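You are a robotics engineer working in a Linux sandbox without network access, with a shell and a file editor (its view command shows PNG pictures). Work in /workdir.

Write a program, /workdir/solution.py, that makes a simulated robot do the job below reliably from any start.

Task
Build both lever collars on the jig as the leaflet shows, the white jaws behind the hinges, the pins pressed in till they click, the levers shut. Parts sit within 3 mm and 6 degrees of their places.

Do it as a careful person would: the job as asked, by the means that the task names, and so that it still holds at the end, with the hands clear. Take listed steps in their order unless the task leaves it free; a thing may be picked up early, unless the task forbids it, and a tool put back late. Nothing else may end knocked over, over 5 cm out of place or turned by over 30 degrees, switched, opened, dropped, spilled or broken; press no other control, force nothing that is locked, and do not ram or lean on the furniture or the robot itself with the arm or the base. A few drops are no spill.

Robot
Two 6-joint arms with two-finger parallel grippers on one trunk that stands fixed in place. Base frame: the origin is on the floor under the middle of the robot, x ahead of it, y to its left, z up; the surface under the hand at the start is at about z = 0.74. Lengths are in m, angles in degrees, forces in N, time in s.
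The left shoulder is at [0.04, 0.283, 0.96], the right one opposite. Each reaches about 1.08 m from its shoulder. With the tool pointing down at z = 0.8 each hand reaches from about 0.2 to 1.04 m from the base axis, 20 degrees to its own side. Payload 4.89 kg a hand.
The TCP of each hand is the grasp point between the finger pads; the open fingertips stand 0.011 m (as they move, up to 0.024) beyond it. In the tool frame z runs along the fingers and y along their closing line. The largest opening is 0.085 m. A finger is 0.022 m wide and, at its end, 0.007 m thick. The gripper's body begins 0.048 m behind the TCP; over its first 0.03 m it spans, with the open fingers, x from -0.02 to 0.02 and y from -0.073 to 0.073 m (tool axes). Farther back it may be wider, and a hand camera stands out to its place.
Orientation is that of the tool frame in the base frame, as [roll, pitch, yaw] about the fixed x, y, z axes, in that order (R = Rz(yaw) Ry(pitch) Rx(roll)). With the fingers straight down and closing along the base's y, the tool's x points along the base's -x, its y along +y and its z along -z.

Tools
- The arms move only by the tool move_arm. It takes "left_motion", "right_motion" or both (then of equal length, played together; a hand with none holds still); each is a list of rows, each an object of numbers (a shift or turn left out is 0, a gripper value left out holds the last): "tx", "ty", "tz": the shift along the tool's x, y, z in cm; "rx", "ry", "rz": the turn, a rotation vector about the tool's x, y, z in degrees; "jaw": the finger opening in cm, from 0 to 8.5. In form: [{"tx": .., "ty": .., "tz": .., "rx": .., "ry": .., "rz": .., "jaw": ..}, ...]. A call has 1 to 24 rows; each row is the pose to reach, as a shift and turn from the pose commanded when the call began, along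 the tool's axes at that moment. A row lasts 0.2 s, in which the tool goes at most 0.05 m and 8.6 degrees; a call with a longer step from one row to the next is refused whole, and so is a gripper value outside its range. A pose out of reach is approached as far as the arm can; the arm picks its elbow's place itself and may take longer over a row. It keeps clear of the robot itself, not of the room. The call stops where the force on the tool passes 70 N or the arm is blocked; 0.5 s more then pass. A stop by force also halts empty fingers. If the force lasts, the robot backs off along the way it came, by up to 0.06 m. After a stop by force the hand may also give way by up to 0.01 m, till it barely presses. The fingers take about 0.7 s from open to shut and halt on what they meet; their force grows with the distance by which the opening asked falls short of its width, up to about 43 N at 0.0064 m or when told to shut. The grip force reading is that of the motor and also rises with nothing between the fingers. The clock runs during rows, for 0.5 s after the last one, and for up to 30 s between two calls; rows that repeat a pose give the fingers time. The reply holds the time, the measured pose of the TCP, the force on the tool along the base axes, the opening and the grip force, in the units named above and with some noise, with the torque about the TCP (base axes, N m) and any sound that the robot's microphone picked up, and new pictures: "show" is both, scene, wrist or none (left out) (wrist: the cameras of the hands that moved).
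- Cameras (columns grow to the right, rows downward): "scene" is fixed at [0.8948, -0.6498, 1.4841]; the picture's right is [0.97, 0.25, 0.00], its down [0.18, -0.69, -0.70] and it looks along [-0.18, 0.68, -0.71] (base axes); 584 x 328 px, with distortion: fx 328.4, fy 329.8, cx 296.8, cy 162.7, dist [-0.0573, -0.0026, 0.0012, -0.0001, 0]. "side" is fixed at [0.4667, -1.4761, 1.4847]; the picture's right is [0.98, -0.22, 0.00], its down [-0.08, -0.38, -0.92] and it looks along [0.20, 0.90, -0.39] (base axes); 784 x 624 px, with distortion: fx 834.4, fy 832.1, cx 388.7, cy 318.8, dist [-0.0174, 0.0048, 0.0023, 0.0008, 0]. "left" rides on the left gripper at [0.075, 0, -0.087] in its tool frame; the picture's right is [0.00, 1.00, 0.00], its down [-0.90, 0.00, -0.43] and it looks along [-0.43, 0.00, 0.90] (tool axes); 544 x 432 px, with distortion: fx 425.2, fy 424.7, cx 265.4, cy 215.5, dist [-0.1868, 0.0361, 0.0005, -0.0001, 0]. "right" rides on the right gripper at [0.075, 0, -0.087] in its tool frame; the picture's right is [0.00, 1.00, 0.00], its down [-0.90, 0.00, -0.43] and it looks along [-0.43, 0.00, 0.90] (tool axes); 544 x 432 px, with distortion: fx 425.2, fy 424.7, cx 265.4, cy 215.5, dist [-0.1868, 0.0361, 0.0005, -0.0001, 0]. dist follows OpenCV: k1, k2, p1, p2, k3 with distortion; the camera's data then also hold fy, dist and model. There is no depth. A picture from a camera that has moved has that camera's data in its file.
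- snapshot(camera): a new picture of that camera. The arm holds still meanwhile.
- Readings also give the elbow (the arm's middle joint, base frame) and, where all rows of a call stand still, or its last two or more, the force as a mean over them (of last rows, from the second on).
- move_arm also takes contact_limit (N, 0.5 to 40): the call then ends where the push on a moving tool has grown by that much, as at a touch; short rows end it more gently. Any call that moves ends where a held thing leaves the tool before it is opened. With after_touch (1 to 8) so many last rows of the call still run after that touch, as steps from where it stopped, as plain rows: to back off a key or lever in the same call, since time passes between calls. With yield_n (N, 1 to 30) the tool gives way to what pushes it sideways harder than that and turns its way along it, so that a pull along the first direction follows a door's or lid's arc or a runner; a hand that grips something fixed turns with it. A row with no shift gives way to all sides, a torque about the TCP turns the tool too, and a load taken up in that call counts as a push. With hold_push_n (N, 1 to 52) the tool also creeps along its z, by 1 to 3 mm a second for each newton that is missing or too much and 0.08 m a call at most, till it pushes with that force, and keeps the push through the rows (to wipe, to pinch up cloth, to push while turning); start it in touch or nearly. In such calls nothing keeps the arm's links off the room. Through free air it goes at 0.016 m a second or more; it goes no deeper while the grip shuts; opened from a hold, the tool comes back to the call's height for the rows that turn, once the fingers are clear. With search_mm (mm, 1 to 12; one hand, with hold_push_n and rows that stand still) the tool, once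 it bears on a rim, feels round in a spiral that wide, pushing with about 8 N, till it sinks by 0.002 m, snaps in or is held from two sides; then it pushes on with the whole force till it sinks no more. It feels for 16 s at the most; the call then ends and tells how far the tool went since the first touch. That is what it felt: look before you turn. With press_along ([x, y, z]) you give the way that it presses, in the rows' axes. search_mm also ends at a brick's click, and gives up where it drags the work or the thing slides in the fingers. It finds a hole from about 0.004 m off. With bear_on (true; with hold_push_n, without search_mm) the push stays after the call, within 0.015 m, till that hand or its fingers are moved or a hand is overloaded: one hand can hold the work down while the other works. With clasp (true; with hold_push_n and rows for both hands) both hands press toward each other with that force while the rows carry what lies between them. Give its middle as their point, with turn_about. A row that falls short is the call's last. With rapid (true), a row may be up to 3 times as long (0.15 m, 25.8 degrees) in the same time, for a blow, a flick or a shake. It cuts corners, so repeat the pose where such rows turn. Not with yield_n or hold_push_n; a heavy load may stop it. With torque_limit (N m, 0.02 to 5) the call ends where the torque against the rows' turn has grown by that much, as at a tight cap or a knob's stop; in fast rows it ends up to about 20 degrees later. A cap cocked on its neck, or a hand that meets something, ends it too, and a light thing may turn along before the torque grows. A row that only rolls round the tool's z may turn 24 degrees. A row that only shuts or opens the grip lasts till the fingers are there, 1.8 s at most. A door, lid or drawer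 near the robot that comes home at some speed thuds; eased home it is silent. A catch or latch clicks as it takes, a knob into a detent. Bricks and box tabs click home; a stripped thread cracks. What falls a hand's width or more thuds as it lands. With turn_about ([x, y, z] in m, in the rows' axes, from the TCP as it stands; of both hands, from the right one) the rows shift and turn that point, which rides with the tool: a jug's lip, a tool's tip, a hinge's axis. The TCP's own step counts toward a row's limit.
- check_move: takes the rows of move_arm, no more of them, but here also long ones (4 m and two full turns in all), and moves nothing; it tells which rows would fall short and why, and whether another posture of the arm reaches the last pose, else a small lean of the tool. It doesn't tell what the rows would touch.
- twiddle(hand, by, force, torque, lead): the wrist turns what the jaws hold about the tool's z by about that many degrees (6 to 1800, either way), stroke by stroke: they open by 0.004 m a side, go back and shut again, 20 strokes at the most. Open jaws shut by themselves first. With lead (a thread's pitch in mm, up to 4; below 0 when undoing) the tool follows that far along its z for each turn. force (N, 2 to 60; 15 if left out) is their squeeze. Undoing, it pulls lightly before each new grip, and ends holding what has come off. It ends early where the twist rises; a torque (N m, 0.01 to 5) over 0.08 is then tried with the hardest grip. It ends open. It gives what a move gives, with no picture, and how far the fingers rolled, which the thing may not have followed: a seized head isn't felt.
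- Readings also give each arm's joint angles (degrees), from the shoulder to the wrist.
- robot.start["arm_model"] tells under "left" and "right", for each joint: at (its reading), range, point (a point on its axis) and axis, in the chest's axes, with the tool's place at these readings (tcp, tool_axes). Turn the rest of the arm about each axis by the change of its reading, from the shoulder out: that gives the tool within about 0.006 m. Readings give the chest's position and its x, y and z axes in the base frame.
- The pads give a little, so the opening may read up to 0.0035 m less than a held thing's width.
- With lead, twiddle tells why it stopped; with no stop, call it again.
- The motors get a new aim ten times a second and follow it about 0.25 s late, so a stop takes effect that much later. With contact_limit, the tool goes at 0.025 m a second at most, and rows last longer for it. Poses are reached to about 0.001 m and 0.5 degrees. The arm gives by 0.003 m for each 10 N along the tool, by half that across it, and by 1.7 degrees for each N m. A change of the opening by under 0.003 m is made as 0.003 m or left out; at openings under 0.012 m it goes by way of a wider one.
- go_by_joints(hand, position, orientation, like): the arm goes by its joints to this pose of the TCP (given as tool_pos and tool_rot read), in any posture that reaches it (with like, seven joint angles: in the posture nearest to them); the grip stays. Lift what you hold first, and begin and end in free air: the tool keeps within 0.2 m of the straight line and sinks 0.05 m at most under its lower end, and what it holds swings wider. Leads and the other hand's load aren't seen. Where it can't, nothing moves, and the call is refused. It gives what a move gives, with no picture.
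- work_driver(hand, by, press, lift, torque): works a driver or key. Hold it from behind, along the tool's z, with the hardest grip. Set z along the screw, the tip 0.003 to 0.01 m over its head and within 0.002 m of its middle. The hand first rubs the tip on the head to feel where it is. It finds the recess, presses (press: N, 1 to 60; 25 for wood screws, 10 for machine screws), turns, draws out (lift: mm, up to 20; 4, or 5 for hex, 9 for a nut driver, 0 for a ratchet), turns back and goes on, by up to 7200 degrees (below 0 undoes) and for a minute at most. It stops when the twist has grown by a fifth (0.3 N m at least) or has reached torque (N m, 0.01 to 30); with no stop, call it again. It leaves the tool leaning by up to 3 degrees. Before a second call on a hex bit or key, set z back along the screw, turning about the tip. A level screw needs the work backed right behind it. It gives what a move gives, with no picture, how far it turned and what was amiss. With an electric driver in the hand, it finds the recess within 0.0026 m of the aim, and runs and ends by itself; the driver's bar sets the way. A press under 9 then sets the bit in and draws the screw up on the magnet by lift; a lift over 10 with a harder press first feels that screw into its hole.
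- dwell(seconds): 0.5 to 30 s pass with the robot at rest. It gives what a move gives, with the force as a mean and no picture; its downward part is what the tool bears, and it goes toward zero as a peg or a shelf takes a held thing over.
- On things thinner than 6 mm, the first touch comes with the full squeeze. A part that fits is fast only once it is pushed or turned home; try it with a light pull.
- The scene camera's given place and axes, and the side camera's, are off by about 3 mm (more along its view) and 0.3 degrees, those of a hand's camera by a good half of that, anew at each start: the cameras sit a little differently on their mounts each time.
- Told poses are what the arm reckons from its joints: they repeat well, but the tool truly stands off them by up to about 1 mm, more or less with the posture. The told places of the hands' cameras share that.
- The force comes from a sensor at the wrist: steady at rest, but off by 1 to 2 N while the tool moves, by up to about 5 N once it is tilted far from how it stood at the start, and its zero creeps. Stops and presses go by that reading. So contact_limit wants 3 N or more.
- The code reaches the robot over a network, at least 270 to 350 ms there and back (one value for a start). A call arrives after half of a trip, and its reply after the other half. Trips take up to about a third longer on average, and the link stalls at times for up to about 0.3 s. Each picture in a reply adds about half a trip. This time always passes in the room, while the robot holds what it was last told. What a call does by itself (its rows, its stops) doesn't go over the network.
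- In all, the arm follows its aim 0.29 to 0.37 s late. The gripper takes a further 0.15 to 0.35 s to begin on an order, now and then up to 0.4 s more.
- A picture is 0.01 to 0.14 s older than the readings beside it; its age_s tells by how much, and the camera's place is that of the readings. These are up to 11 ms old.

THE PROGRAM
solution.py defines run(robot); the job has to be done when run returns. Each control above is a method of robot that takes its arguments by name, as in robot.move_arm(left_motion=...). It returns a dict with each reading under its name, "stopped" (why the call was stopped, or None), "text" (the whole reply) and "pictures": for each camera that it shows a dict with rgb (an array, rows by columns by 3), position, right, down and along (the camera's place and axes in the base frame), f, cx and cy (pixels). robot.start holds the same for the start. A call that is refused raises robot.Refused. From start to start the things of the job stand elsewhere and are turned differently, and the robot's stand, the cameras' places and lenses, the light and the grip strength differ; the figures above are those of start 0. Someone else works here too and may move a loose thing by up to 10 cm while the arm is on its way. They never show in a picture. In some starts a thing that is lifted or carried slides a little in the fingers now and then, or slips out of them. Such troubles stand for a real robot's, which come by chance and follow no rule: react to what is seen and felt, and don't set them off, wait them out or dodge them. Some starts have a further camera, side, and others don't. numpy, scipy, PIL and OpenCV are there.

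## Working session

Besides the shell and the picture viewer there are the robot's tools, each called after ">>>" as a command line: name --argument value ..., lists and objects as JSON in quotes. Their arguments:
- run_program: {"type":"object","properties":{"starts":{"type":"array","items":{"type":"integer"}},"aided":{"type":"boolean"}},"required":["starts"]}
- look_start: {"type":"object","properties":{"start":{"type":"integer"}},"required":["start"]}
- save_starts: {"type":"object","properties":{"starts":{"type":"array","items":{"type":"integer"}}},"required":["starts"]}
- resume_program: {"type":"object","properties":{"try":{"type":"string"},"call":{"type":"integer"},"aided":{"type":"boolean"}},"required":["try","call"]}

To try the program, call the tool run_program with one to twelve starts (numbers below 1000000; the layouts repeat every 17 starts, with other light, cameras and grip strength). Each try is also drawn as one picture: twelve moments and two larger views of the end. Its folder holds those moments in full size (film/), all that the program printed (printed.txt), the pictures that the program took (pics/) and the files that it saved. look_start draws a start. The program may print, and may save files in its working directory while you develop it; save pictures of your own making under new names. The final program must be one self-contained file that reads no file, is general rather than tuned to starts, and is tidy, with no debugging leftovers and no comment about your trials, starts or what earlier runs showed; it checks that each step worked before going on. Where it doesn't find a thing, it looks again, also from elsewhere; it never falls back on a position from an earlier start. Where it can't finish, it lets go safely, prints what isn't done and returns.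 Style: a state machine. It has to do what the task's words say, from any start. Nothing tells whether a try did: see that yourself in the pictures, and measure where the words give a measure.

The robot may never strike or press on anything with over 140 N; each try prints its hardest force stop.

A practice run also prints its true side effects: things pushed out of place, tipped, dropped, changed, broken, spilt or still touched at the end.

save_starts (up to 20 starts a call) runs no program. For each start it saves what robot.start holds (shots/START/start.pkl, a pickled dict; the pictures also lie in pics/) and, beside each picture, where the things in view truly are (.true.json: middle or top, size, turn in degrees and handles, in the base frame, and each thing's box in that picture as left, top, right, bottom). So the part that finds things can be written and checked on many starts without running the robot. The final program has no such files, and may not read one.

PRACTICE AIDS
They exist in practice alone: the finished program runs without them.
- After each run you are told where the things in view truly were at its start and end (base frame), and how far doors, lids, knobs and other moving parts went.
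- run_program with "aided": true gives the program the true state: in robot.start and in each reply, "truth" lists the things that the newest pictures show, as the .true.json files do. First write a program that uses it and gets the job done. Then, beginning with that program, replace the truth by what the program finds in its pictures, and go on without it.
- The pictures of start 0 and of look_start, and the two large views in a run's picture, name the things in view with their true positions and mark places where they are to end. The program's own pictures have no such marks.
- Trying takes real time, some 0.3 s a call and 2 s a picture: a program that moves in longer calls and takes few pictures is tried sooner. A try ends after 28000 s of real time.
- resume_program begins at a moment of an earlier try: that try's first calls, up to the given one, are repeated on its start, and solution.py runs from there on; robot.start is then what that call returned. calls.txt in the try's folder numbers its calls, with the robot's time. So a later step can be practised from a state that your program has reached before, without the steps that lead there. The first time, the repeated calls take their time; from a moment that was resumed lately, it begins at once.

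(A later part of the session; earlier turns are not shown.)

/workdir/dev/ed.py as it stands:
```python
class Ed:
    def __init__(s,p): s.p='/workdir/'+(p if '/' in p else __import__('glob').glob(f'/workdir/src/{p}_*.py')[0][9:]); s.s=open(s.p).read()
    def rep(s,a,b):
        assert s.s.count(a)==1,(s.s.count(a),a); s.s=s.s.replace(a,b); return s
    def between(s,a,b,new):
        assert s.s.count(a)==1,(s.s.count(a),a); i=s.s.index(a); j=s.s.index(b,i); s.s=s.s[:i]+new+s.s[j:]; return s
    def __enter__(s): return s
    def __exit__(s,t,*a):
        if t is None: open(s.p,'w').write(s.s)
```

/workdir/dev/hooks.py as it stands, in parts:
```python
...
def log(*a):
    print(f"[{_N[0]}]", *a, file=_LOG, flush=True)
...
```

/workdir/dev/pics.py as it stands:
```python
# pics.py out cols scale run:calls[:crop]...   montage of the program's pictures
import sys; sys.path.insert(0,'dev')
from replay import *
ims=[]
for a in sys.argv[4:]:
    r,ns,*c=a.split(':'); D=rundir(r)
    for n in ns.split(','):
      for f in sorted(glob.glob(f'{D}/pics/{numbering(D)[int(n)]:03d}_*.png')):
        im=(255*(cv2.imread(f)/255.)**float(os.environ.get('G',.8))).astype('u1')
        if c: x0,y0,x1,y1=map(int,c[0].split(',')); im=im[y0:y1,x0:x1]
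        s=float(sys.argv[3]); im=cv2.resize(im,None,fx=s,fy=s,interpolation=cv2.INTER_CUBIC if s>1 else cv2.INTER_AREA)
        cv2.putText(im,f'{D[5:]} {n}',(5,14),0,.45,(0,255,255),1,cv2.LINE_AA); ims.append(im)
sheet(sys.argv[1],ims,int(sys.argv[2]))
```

>>> run_program --starts '[34,35,38,41,44,47,48,50]' --aided true

```text
start 34: the program ran to its end; ended at 904 s after 381 calls; force stops 0; side effects: none; picture: runs/015_start34/film.png
truly, at the start (base frame, m): collar ring middle [0.796, 0.17, 0.77], turned 180.0 degrees; clamp jaw middle [0.779, -0.19, 0.767], turned 0.0 degrees; rubber pad middle [0.779, -0.24, 0.767], turned 0.0 degrees; rubber pad middle [0.779, -0.29, 0.767], turned 0.0 degrees; rubber pad middle [0.779, -0.34, 0.767], turned 0.0 degrees; cam lever middle [0.909, 0.179, 0.764], turned 72.0 degrees; collar ring middle [0.745, 0.314, 0.77], turned 128.0 degrees; clamp jaw middle [0.839, -0.29, 0.767], turned 0.0 degrees; rubber pad middle [0.839, -0.34, 0.767], turned 0.0 degrees; rubber pad middle [0.839, -0.19, 0.767], turned 0.0 degrees; rubber pad middle [0.839, -0.24, 0.767], turned 0.0 degrees; cam lever middle [0.935, 0.26, 0.764], turned -180.0 degrees; hinge pin middle [0.915, -0.22, 0.774], turned -90.0 degrees; hinge pin middle [0.915, -0.29, 0.774], turned -90.0 degrees; spray bottle trigger middle [0.362, -0.652, 0.985], turned to -0.0 degrees (shut 0.0, open 20.0); collar jig middle [0.827, -0.02, 0.762], turned -90.0 degrees
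truly, at the end (base frame, m): collar ring middle [0.826, 0.046, 0.784], turned -180.0 degrees; clamp jaw middle [0.806, 0.046, 0.786], turned -180.0 degrees; rubber pad middle [0.834, 0.074, 0.786], turned 90.0 degrees; rubber pad middle [0.863, -0.07, 0.786], turned 0.0 degrees; rubber pad middle [0.834, -0.041, 0.786], turned 90.0 degrees; cam lever middle [0.803, 0.021, 0.784], turned -178.0 degrees; collar ring middle [0.826, -0.07, 0.784], turned 180.0 degrees; clamp jaw middle [0.806, -0.07, 0.786], turned 180.0 degrees; rubber pad middle [0.834, -0.098, 0.786], turned -90.0 degrees; rubber pad middle [0.863, 0.046, 0.786], turned 0.0 degrees; rubber pad middle [0.834, 0.017, 0.786], turned -89.0 degrees; cam lever middle [0.803, -0.094, 0.784], turned -178.0 degrees; hinge pin middle [0.788, 0.046, 0.789], turned -75.0 degrees; hinge pin middle [0.788, -0.07, 0.789], turned 165.0 degrees; spray bottle trigger middle [0.362, -0.652, 0.985], turned to -0.0 degrees (shut 0.0, open 20.0); spray bottle middle [0.33, -0.67, 0.895], turned -150.0 degrees
truly, parts that move: spray bottle trigger turns from 0 (shut) to 20 (open) degrees: -0 at the start, -0 to -0 on the way, -0 at the end
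both collars are built

start 35: the program ran to its end; ended at 876 s after 384 calls; force stops 0; side effects: none; picture: runs/015_start35/film.png
truly, at the start (base frame, m): collar ring middle [0.711, 0.203, 0.77], turned -103.0 degrees; clamp jaw middle [0.729, -0.19, 0.767], turned 0.0 degrees; rubber pad middle [0.729, -0.24, 0.767], turned 0.0 degrees; rubber pad middle [0.729, -0.29, 0.767], turned 0.0 degrees; rubber pad middle [0.729, -0.34, 0.767], turned 0.0 degrees; cam lever middle [0.885, 0.16, 0.764], turned 180.0 degrees; collar ring middle [0.698, 0.328, 0.77], turned -140.0 degrees; clamp jaw middle [0.789, -0.29, 0.767], turned 0.0 degrees; rubber pad middle [0.789, -0.34, 0.767], turned 0.0 degrees; rubber pad middle [0.789, -0.19, 0.767], turned 0.0 degrees; rubber pad middle [0.789, -0.24, 0.767], turned 0.0 degrees; cam lever middle [0.866, 0.352, 0.76], turned -42.0 degrees; hinge pin middle [0.865, -0.22, 0.774], turned -90.0 degrees; hinge pin middle [0.865, -0.29, 0.774], turned -90.0 degrees; collar jig middle [0.777, -0.02, 0.762], turned -90.0 degrees; collar board middle [0.815, -0.02, 0.761], turned -90.0 degrees
truly, at the end (base frame, m): collar ring middle [0.777, 0.045, 0.784], turned -179.0 degrees; clamp jaw middle [0.757, 0.044, 0.786], turned -179.0 degrees; rubber pad middle [0.785, 0.073, 0.786], turned 91.0 degrees; rubber pad middle [0.814, -0.071, 0.786], turned 0.0 degrees; rubber pad middle [0.785, -0.042, 0.786], turned 90.0 degrees; cam lever middle [0.754, 0.02, 0.784], turned -177.0 degrees; collar ring middle [0.777, -0.07, 0.784], turned 180.0 degrees; clamp jaw middle [0.758, -0.07, 0.786], turned 180.0 degrees; rubber pad middle [0.785, -0.099, 0.786], turned -90.0 degrees; rubber pad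 middle [0.814, 0.045, 0.786], turned 1.0 degrees; rubber pad middle [0.786, 0.016, 0.786], turned -89.0 degrees; cam lever middle [0.754, -0.095, 0.784], turned -178.0 degrees; hinge pin middle [0.739, 0.044, 0.789], turned 164.0 degrees; hinge pin middle [0.739, -0.07, 0.789], turned 164.0 degrees; spray bottle trigger middle [0.312, -0.652, 0.985], turned to -0.0 degrees (shut 0.0, open 20.0); spray bottle middle [0.28, -0.67, 0.895], turned -150.0 degrees
truly, parts that move: spray bottle trigger turns from 0 (shut) to 20 (open) degrees: -0 at the start, -0 to -0 on the way, -0 at the end
both collars are built

start 38: the program ran to its end; ended at 957 s after 397 calls; force stops 0; side effects: none; picture: runs/015_start38/film.png
truly, at the start (base frame, m): collar ring middle [0.691, 0.144, 0.77], turned 123.0 degrees; clamp jaw middle [0.679, -0.24, 0.767], turned 0.0 degrees; rubber pad middle [0.679, -0.29, 0.767], turned 0.0 degrees; rubber pad middle [0.679, -0.34, 0.767], turned 0.0 degrees; rubber pad middle [0.679, -0.39, 0.767], turned 0.0 degrees; cam lever middle [0.811, 0.127, 0.764], turned 13.0 degrees; collar ring middle [0.694, 0.304, 0.767], turned 138.0 degrees; clamp jaw middle [0.739, -0.34, 0.767], turned 0.0 degrees; rubber pad middle [0.739, -0.39, 0.767], turned 0.0 degrees; rubber pad middle [0.739, -0.24, 0.767], turned 0.0 degrees; rubber pad middle [0.739, -0.29, 0.767], turned 0.0 degrees; cam lever middle [0.835, 0.277, 0.764], turned 155.0 degrees; hinge pin middle [0.818, -0.287, 0.757], turned -33.0 degrees; hinge pin middle [0.815, -0.34, 0.774], turned -90.0 degrees; collar jig middle [0.727, -0.07, 0.762], turned -90.0 degrees; collar board middle [0.765, -0.07, 0.761], turned -90.0 degrees
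truly, at the end (base frame, m): collar ring middle [0.727, -0.005, 0.784], turned -180.0 degrees; clamp jaw middle [0.707, -0.005, 0.786], turned -180.0 degrees; rubber pad middle [0.735, 0.022, 0.786], turned 91.0 degrees; rubber pad middle [0.763, -0.12, 0.786], turned 1.0 degrees; rubber pad middle [0.734, -0.092, 0.786], turned 90.0 degrees; cam lever middle [0.704, -0.03, 0.784], turned -178.0 degrees; collar ring middle [0.726, -0.12, 0.784], turned -179.0 degrees; clamp jaw middle [0.706, -0.12, 0.786], turned -179.0 degrees; rubber pad middle [0.735, -0.149, 0.786], turned -89.0 degrees; rubber pad middle [0.764, -0.005, 0.786], turned 0.0 degrees; rubber pad middle [0.736, -0.034, 0.786], turned -90.0 degrees; cam lever middle [0.704, -0.145, 0.784], turned -178.0 degrees; hinge pin middle [0.688, -0.121, 0.789], turned 140.0 degrees; hinge pin middle [0.689, -0.006, 0.789], turned 165.0 degrees
truly, parts that move: spray bottle trigger turns from 0 (shut) to 20 (open) degrees: -0 at the start, -0 to -0 on the way, -0 at the end
both collars are built

start 41: the program ran to its end; ended at 985 s after 374 calls; force stops 0; side effects: none; picture: runs/015_start41/film.png
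truly, at the start (base frame, m): collar ring middle [0.746, 0.17, 0.77], turned 180.0 degrees; clamp jaw middle [0.729, -0.19, 0.767], turned 0.0 degrees; rubber pad middle [0.729, -0.24, 0.767], turned 0.0 degrees; rubber pad middle [0.729, -0.29, 0.767], turned 0.0 degrees; rubber pad middle [0.729, -0.34, 0.767], turned 0.0 degrees; cam lever middle [0.885, 0.16, 0.764], turned -180.0 degrees; collar ring middle [0.752, 0.3, 0.77], turned 3.0 degrees; clamp jaw middle [0.789, -0.29, 0.767], turned 0.0 degrees; rubber pad middle [0.789, -0.34, 0.767], turned 0.0 degrees; rubber pad middle [0.789, -0.19, 0.767], turned 0.0 degrees; rubber pad middle [0.789, -0.24, 0.767], turned 0.0 degrees; cam lever middle [0.879, 0.374, 0.75], turned -64.0 degrees; hinge pin middle [0.872, -0.239, 0.757], turned -79.0 degrees; hinge pin middle [0.865, -0.29, 0.774], turned -90.0 degrees; spray bottle trigger middle [0.312, -0.652, 0.985], turned to -0.0 degrees (shut 0.0, open 20.0)
truly, at the end (base frame, m): collar ring middle [0.777, 0.045, 0.784], turned -180.0 degrees; clamp jaw middle [0.757, 0.044, 0.786], turned -180.0 degrees; rubber pad middle [0.785, 0.073, 0.786], turned 91.0 degrees; rubber pad middle [0.814, -0.07, 0.786], turned 0.0 degrees; rubber pad middle [0.785, -0.042, 0.786], turned 90.0 degrees; cam lever middle [0.748, 0.017, 0.784], turned 168.0 degrees; collar ring middle [0.777, -0.07, 0.784], turned -180.0 degrees; clamp jaw middle [0.757, -0.07, 0.786], turned -180.0 degrees; rubber pad middle [0.785, -0.098, 0.786], turned -90.0 degrees; rubber pad middle [0.814, 0.045, 0.786], turned 1.0 degrees; rubber pad middle [0.786, 0.016, 0.786], turned -90.0 degrees; cam lever middle [0.879, 0.374, 0.75], turned -63.0 degrees; hinge pin middle [0.872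, -0.239, 0.757], turned -79.0 degrees; hinge pin middle [0.865, -0.29, 0.774], turned -90.0 degrees; spray bottle trigger middle [0.312, -0.652, 0.985], turned to -0.0 degrees (shut 0.0, open 20.0); collar jig middle [0.777, -0.02, 0.762], turned -90.0 degrees
truly, parts that move: spray bottle trigger turns from 0 (shut) to 20 (open) degrees: -0 at the start, -0 to -0 on the way, -0 at the end
crash logged

start 44: the program ran to its end; ended at 1035 s after 430 calls; force stops 0; side effects: none; picture: runs/015_start44/film.png
truly, at the start (base frame, m): collar ring middle [0.747, 0.17, 0.77], turned 180.0 degrees; clamp jaw middle [0.729, -0.19, 0.767], turned 0.0 degrees; rubber pad middle [0.729, -0.24, 0.767], turned 0.0 degrees; rubber pad middle [0.729, -0.29, 0.767], turned 0.0 degrees; rubber pad middle [0.729, -0.34, 0.767], turned 0.0 degrees; cam lever middle [0.902, 0.169, 0.764], turned -115.0 degrees; collar ring middle [0.693, 0.344, 0.767], turned 98.0 degrees; clamp jaw middle [0.789, -0.29, 0.767], turned 0.0 degrees; rubber pad middle [0.789, -0.34, 0.767], turned 0.0 degrees; rubber pad middle [0.789, -0.19, 0.767], turned 0.0 degrees; rubber pad middle [0.789, -0.24, 0.767], turned 0.0 degrees; cam lever middle [0.862, 0.361, 0.753], turned 84.0 degrees; hinge pin middle [0.865, -0.22, 0.774], turned -90.0 degrees; hinge pin middle [0.881, -0.29, 0.757], turned -52.0 degrees; collar jig middle [0.777, -0.02, 0.762], turned -90.0 degrees; spray bottle trigger middle [0.312, -0.652, 0.985], turned to -0.0 degrees (shut 0.0, open 20.0)
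truly, at the end (base frame, m): collar ring middle [0.777, 0.045, 0.784], turned 179.0 degrees; clamp jaw middle [0.757, 0.046, 0.786], turned 179.0 degrees; rubber pad middle [0.786, 0.074, 0.786], turned 89.0 degrees; rubber pad middle [0.813, -0.07, 0.786], turned 0.0 degrees; rubber pad middle [0.785, -0.042, 0.786], turned 89.0 degrees; cam lever middle [0.753, 0.021, 0.784], turned -180.0 degrees; collar ring middle [0.776, -0.07, 0.784], turned 179.0 degrees; clamp jaw middle [0.756, -0.069, 0.786], turned 179.0 degrees; rubber pad middle [0.784, -0.099, 0.786], turned -91.0 degrees; rubber pad middle [0.814, 0.044, 0.786], turned -1.0 degrees; rubber pad middle [0.784, 0.016, 0.786], turned -91.0 degrees; cam lever middle [0.753, -0.094, 0.784], turned -178.0 degrees; hinge pin middle [0.739, 0.046, 0.789], turned 164.0 degrees; hinge pin middle [0.738, -0.069, 0.789], turned -49.0 degrees; spray bottle trigger middle [0.312, -0.652, 0.985], turned to -0.0 degrees (shut 0.0, open 20.0); spray bottle middle [0.28, -0.67, 0.895], turned -150.0 degrees
truly, parts that move: spray bottle trigger turns from 0 (shut) to 20 (open) degrees: -0 at the start, -0 to -0 on the way, -0 at the end
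both collars are built

start 47: the program ran to its end; ended at 1056 s after 442 calls; force stops 0; side effects: none; picture: runs/015_start47/film.png
truly, at the start (base frame, m): collar ring middle [0.691, 0.204, 0.77], turned 172.0 degrees; clamp jaw middle [0.729, -0.19, 0.767], turned 0.0 degrees; rubber pad middle [0.729, -0.24, 0.767], turned 0.0 degrees; rubber pad middle [0.729, -0.29, 0.767], turned 0.0 degrees; rubber pad middle [0.729, -0.34, 0.767], turned 0.0 degrees; cam lever middle [0.893, 0.17, 0.764], turned 149.0 degrees; collar ring middle [0.731, 0.358, 0.766], turned 50.0 degrees; clamp jaw middle [0.789, -0.29, 0.767], turned 0.0 degrees; rubber pad middle [0.789, -0.34, 0.767], turned 0.0 degrees; rubber pad middle [0.789, -0.19, 0.767], turned 0.0 degrees; rubber pad middle [0.789, -0.24, 0.767], turned 0.0 degrees; cam lever middle [0.913, 0.333, 0.753], turned 87.0 degrees; hinge pin middle [0.865, -0.22, 0.774], turned -90.0 degrees; hinge pin middle [0.865, -0.29, 0.774], turned -90.0 degrees; collar jig middle [0.777, -0.02, 0.762], turned -90.0 degrees; collar board middle [0.815, -0.02, 0.761], turned -90.0 degrees
truly, at the end (base frame, m): collar ring middle [0.777, 0.044, 0.784], turned 180.0 degrees; clamp jaw middle [0.757, 0.045, 0.786], turned 179.0 degrees; rubber pad middle [0.785, 0.073, 0.786], turned 90.0 degrees; rubber pad middle [0.814, -0.07, 0.786], turned 1.0 degrees; rubber pad middle [0.784, -0.042, 0.786], turned 91.0 degrees; cam lever middle [0.753, 0.02, 0.784], turned -178.0 degrees; collar ring middle [0.777, -0.071, 0.784], turned -179.0 degrees; clamp jaw middle [0.757, -0.071, 0.786], turned -179.0 degrees; rubber pad middle [0.785, -0.099, 0.786], turned -89.0 degrees; rubber pad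 middle [0.814, 0.045, 0.786], turned 0.0 degrees; rubber pad middle [0.785, 0.016, 0.786], turned -90.0 degrees; cam lever middle [0.754, -0.095, 0.784], turned -178.0 degrees; hinge pin middle [0.739, 0.044, 0.789], turned 165.0 degrees; hinge pin middle [0.739, -0.071, 0.789], turned 166.0 degrees; spray bottle trigger middle [0.312, -0.652, 0.985], turned to -0.0 degrees (shut 0.0, open 20.0); spray bottle middle [0.28, -0.67, 0.895], turned -150.0 degrees
truly, parts that move: spray bottle trigger turns from 0 (shut) to 20 (open) degrees: -0 at the start, -0 to -0 on the way, -0 at the end
both collars are built

start 48: the program ran to its end; ended at 904 s after 381 calls; force stops 0; side effects: none; picture: runs/015_start48/film.png
truly, at the start (base frame, m): collar ring middle [0.771, 0.078, 0.77], turned 87.0 degrees; clamp jaw middle [0.779, -0.29, 0.767], turned 0.0 degrees; rubber pad middle [0.779, -0.34, 0.767], turned 0.0 degrees; rubber pad middle [0.779, -0.39, 0.767], turned 0.0 degrees; rubber pad middle [0.779, -0.44, 0.767], turned 0.0 degrees; cam lever middle [0.916, 0.062, 0.764], turned -19.0 degrees; collar ring middle [0.946, 0.153, 0.77], turned 179.0 degrees; clamp jaw middle [0.839, -0.39, 0.767], turned 0.0 degrees; rubber pad middle [0.839, -0.44, 0.767], turned 0.0 degrees; rubber pad middle [0.839, -0.29, 0.767], turned 0.0 degrees; rubber pad middle [0.839, -0.34, 0.767], turned 0.0 degrees; cam lever middle [0.924, 0.264, 0.746], turned 179.0 degrees; hinge pin middle [0.915, -0.32, 0.774], turned -90.0 degrees; hinge pin middle [0.915, -0.39, 0.774], turned -90.0 degrees
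truly, at the end (base frame, m): collar ring middle [0.826, -0.055, 0.784], turned 180.0 degrees; clamp jaw middle [0.806, -0.055, 0.786], turned 180.0 degrees; rubber pad middle [0.835, -0.026, 0.786], turned 90.0 degrees; rubber pad middle [0.864, -0.169, 0.786], turned 0.0 degrees; rubber pad middle [0.835, -0.141, 0.786], turned 90.0 degrees; cam lever middle [0.798, -0.082, 0.784], turned 168.0 degrees; collar ring middle [0.827, -0.17, 0.784], turned 180.0 degrees; clamp jaw middle [0.807, -0.17, 0.786], turned 180.0 degrees; rubber pad middle [0.835, -0.198, 0.786], turned -90.0 degrees; rubber pad middle [0.863, -0.054, 0.786], turned 0.0 degrees; rubber pad middle [0.834, -0.083, 0.786], turned -90.0 degrees; cam lever middle [0.924, 0.264, 0.746], turned 179.0 degrees; hinge pin middle [0.915, -0.32, 0.774], turned -90.0 degrees; hinge pin middle [0.915, -0.39, 0.774], turned -90.0 degrees; spray bottle trigger middle [0.362, -0.752, 0.985], turned to -0.0 degrees (shut 0.0, open 20.0); collar jig middle [0.827, -0.12, 0.762], turned -90.0 degrees
truly, parts that move: spray bottle trigger turns from 0 (shut) to 20 (open) degrees: -0 at the start, -0 to -0 on the way, -0 at the end
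crash logged

start 50: the program ran to its end; ended at 1040 s after 429 calls; force stops 0; side effects: none; picture: runs/015_start50/film.png
truly, at the start (base frame, m): collar ring middle [0.647, 0.17, 0.77], turned 180.0 degrees; clamp jaw middle [0.629, -0.19, 0.767], turned 0.0 degrees; rubber pad middle [0.629, -0.24, 0.767], turned 0.0 degrees; rubber pad middle [0.629, -0.29, 0.767], turned 0.0 degrees; rubber pad middle [0.629, -0.34, 0.767], turned 0.0 degrees; cam lever middle [0.79, 0.149, 0.764], turned 14.0 degrees; collar ring middle [0.647, 0.353, 0.768], turned -63.0 degrees; clamp jaw middle [0.689, -0.29, 0.767], turned 0.0 degrees; rubber pad middle [0.689, -0.34, 0.767], turned 0.0 degrees; rubber pad middle [0.689, -0.19, 0.767], turned 0.0 degrees; rubber pad middle [0.689, -0.24, 0.767], turned 0.0 degrees; cam lever middle [0.779, 0.244, 0.764], turned 83.0 degrees; hinge pin middle [0.768, -0.207, 0.757], turned 87.0 degrees; hinge pin middle [0.778, -0.28, 0.757], turned -155.0 degrees; collar jig middle [0.677, -0.02, 0.762], turned -90.0 degrees; collar board middle [0.715, -0.02, 0.761], turned -90.0 degrees
truly, at the end (base frame, m): collar ring middle [0.676, 0.045, 0.784], turned 179.0 degrees; clamp jaw middle [0.656, 0.046, 0.786], turned 179.0 degrees; rubber pad middle [0.685, 0.073, 0.786], turned 89.0 degrees; rubber pad middle [0.713, -0.071, 0.786], turned 0.0 degrees; rubber pad middle [0.684, -0.042, 0.786], turned 90.0 degrees; cam lever middle [0.647, 0.018, 0.784], turned 168.0 degrees; collar ring middle [0.676, -0.071, 0.784], turned 180.0 degrees; clamp jaw middle [0.656, -0.071, 0.786], turned 180.0 degrees; rubber pad middle [0.685, -0.099, 0.786], turned -90.0 degrees; rubber pad middle [0.713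, 0.044, 0.786], turned -1.0 degrees; rubber pad middle [0.684, 0.016, 0.786], turned -91.0 degrees; cam lever middle [0.647, -0.098, 0.784], turned 168.0 degrees; hinge pin middle [0.768, -0.207, 0.757], turned 87.0 degrees; hinge pin middle [0.638, 0.046, 0.789], turned 167.0 degrees; collar board middle [0.715, -0.02, 0.761], turned -90.0 degrees; collar jig middle [0.677, -0.02, 0.762], turned -90.0 degrees
truly, parts that move: spray bottle trigger turns from 0 (shut) to 20 (open) degrees: -0 at the start, -0 to -0 on the way, -0 at the end
crash logged
```

```bash
cd /workdir
cat > dev/sum.sh <<'EOF'
#!/bin/sh
# summary of troubles in the logs of a run
for d in /workdir/runs/$1*; do echo "== $(basename $d) $(tail -1 $d/log.txt | cut -c1-40)"; grep -E "trouble|amiss|can't|> check_again|> set_down|CRASH|Error" $d/log.txt | cut -c1-110 | head -${2:-12}; done
EOF
chmod +x dev/sum.sh; dev/sum.sh 015 5; for r in 41 48 50; do grep "search" runs/015_start$r/log.txt | tail -2 | cut -c1-200; done
```

```text
== 015_start34 [381] cpu 113.4
== 015_start35 [384] cpu 120.8
== 015_start38 [397] cpu 135.4
== 015_start41 [374] cpu 195.8
[66] ## trouble: the ring is not where it was
[331] ## trouble: no way to take the lever
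[338] ## trouble: no way to take the lever
[345] ## trouble: no way to take the lever
[353] ## trouble: no way to take the lever
== 015_start44 [430] cpu 144.4
[308] > set_down t744
[324] > set_down t782
== 015_start47 [442] cpu 162.7
[317] > set_down t764
[334] > set_down t805
== 015_start48 [380] cpu 158.2
[92] ## trouble: row 1 steps farther than a row can; nothing moved
[294] > set_down t688
[330] ## trouble: no way to take the lever
[345] ## trouble: no way to take the lever
[352] ## trouble: no way to take the lever
== 015_start50 [429] cpu 166.7
[371] ## trouble: no way to take the pin
[381] ## trouble: no way to take the pin
[389] ## trouble: no way to take the pin
[397] ## trouble: no way to take the pin
[405] ## trouble: no way to take the pin
[367]   search lever at [878.6 373.9 751. ] cpu 2.5 b0.59 [883.  344.1 758.8] y-63.2 t94.4 T:[-0.2 -0.   0.9] yaw -0.2 tilt 94/94
[374]   search lever at [878.8 374.  750.9] cpu 2.3 b0.51 [882.7 343.9 758.8] y-62.1 t93.3 T:[-0.4 -0.1  1.2] yaw 0.9 tilt 93/94
[373]   search lever at [924.  264.3 745. ] cpu 3.0 b0.54 [895.2 252.2 746.6] y178.7 t90.0 T:[ 0.1 -0.1 -0.9] yaw -0.3 tilt 90/90
[380]   search lever at [924.1 263.9 745.1] cpu 3.2 b0.65 [895.2 252.7 746.8] y178.5 t90.0 T:[ 0.1  0.4 -0.6] yaw -0.5 tilt 90/90
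[421]   search pin at [ 767.8 -207.5  756.8] cpu 1.0 b0.62 [ 748.9 -196.3  754.6] y-30.3 t84.3 T:[-0.3 -0.3 -0.2] yaw -117.3 tilt 84/84
[429]   search pin at [ 767.7 -207.3  756.8] cpu 1.3 b0.64 [ 748.7 -196.1  755. ] y-30.3 t84.3 T:[-0.4 -0.1  0.2] yaw -117.3 tilt 84/84
```

```bash
cd /workdir && sed -n '/^\[6[2-6]\]/p' runs/015_start41/log.txt | cut -c1-170;  sed -n '/^\[\(8[0-9]\|9[0-3]\)\]/p' runs/015_start48/log.txt | cut -c1-170; grep -E "^\[(8[8-9]|9[0-3])\]" runs/015_start48/trace.txt | cut -c1-200; python dev/pics.py v/a.png 4 0.75 015_start41:66,367,374 015_start48:373,380 015_start50:421,429,427
```

```text
[63]   search pin at [ 871.4 -237.6  757. ] cpu 1.3 b0.60 [ 893.1 -244.5  754.7] y163.4 t84.3 T:[ 0.1  0.8 -0.1] yaw -117.6 tilt 84/84
[63] ## step: ring 1
[63] > plan t218
[63]   leg left cost 0.6 grip 1 part [754.7 170.  752.7] y-180.0 t0.0 lean 0 roll 9 via None cpu 0.5
[63] > approach t218
[66]     sight ring b0.00 e0.01 c0.25 n724 d[-1.4 -1.3 -0.   5.3] T:[-63.2 -10.2   0.6] yaw 5.3 tilt 0/0
[66] ## trouble: the ring is not where it was
[66] > recover t228
[81] > insert t241
[85]     sight jig b0.81 e0.81 c0.60 n160 d[-0.4  0.4  0.8 -0. ] T:[-0.4  0.3 -0.6] yaw 90.0 tilt 0/0
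[85]     sight ring* b0.82 e0.86 c0.98 n1033 d[ 0.1 -0.3  0.5  0.1] T:[-0.5  0.5  0.2] yaw 0.4 tilt 0/0
[85]     sight ring* b0.19 e0.23 c0.93 n1055 d[-0.  -0.4 -4.1  0.1] T:[-0.6  0.5 -4.3] yaw 0.4 tilt 1/0
[85]     sight ring* b0.11 e0.14 c0.89 n1043 d[-0.  -0.3 -6.6  0.1] T:[-0.6  0.5 -6.8] yaw 0.4 tilt 0/0
[85]     sight ring* b0.08 e0.11 c0.86 n1034 d[ -0.2  -0.3 -10.    0.1] T:[ -0.6   0.5 -10.2] yaw 0.4 tilt 0/0
[87]     feel True err [-0.2 -0.3  0.6 -0.2 -0.  -0.2] F[ 0.9 -0.2  0.7]
[89] > check t256
[91]     sight jig b0.83 e0.83 c0.64 n182 d[-0.   0.2  0.3 -0.1] T:[-0.4  0.4 -1.1] yaw 89.9 tilt 0/0
[91]     sight ring b0.78 e0.87 c0.95 n827 d[-0.1  0.2 -0.2 -0.1] T:[-0.7  0.7 -0.4] yaw -0.3 tilt 0/0
[91]   measure ring 2: True err [-0.2 -0.3  0.   0.   0.  -0.2]
[91] ## step: jaw in ring 1
[91] > plan t259
[91]   leg right cost 1.4 grip 0 part [ 779.1 -290.2  752.1] y-0.9 t0.2 lean 0 roll -91 via None cpu 0.2
[91] > approach t259
[92] ## trouble: row 1 steps farther than a row can; nothing moved
[92] > recover t262
[93] > locate t264
[93] ## step: jaw in ring 1
[93] > plan t264
[93]   leg right cost 1.4 grip 0 part [ 779.1 -290.2  752.1] y-0.9 t0.2 lean 0 roll -91 via None cpu 0.2
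[93] > approach t264
[88] t254.5 l1 p[ 834.3 -168.8  792.7] r[179.8, 19.6, 134.7] F[1.1, -0.3, 0.4] w74.9   
[89] t256.2 l1 p[ 834.3 -168.8  792.7] r[179.8, 19.6, 134.7] F[0.8, -0.3, 0.7] w84.8   
[90] t257.8 l3 p[ 834.3 -168.8  837.5] r[179.8, 19.6, 134.7] F[0.6, -0.5, 0.4] w84.8   
[91] t259.0 l1 p[ 834.3 -168.8  837.4] r[179.8, 19.6, 134.7] F[0.7, -0.8, 0.3] w84.8 {'show': 'wrist'}  
[92] t262.0 l13 p[ 833.1 -167.7  994.2] r[180.0, 20.1, 134.8] F[0.8, -0.9, 0.3] w84.8   
[93] t263.5 l1 p[ 833.2 -167.7  994.3] r[180.0, 20.1, 134.8] F[1.1, -1.0, 0.4] w84.8   
```

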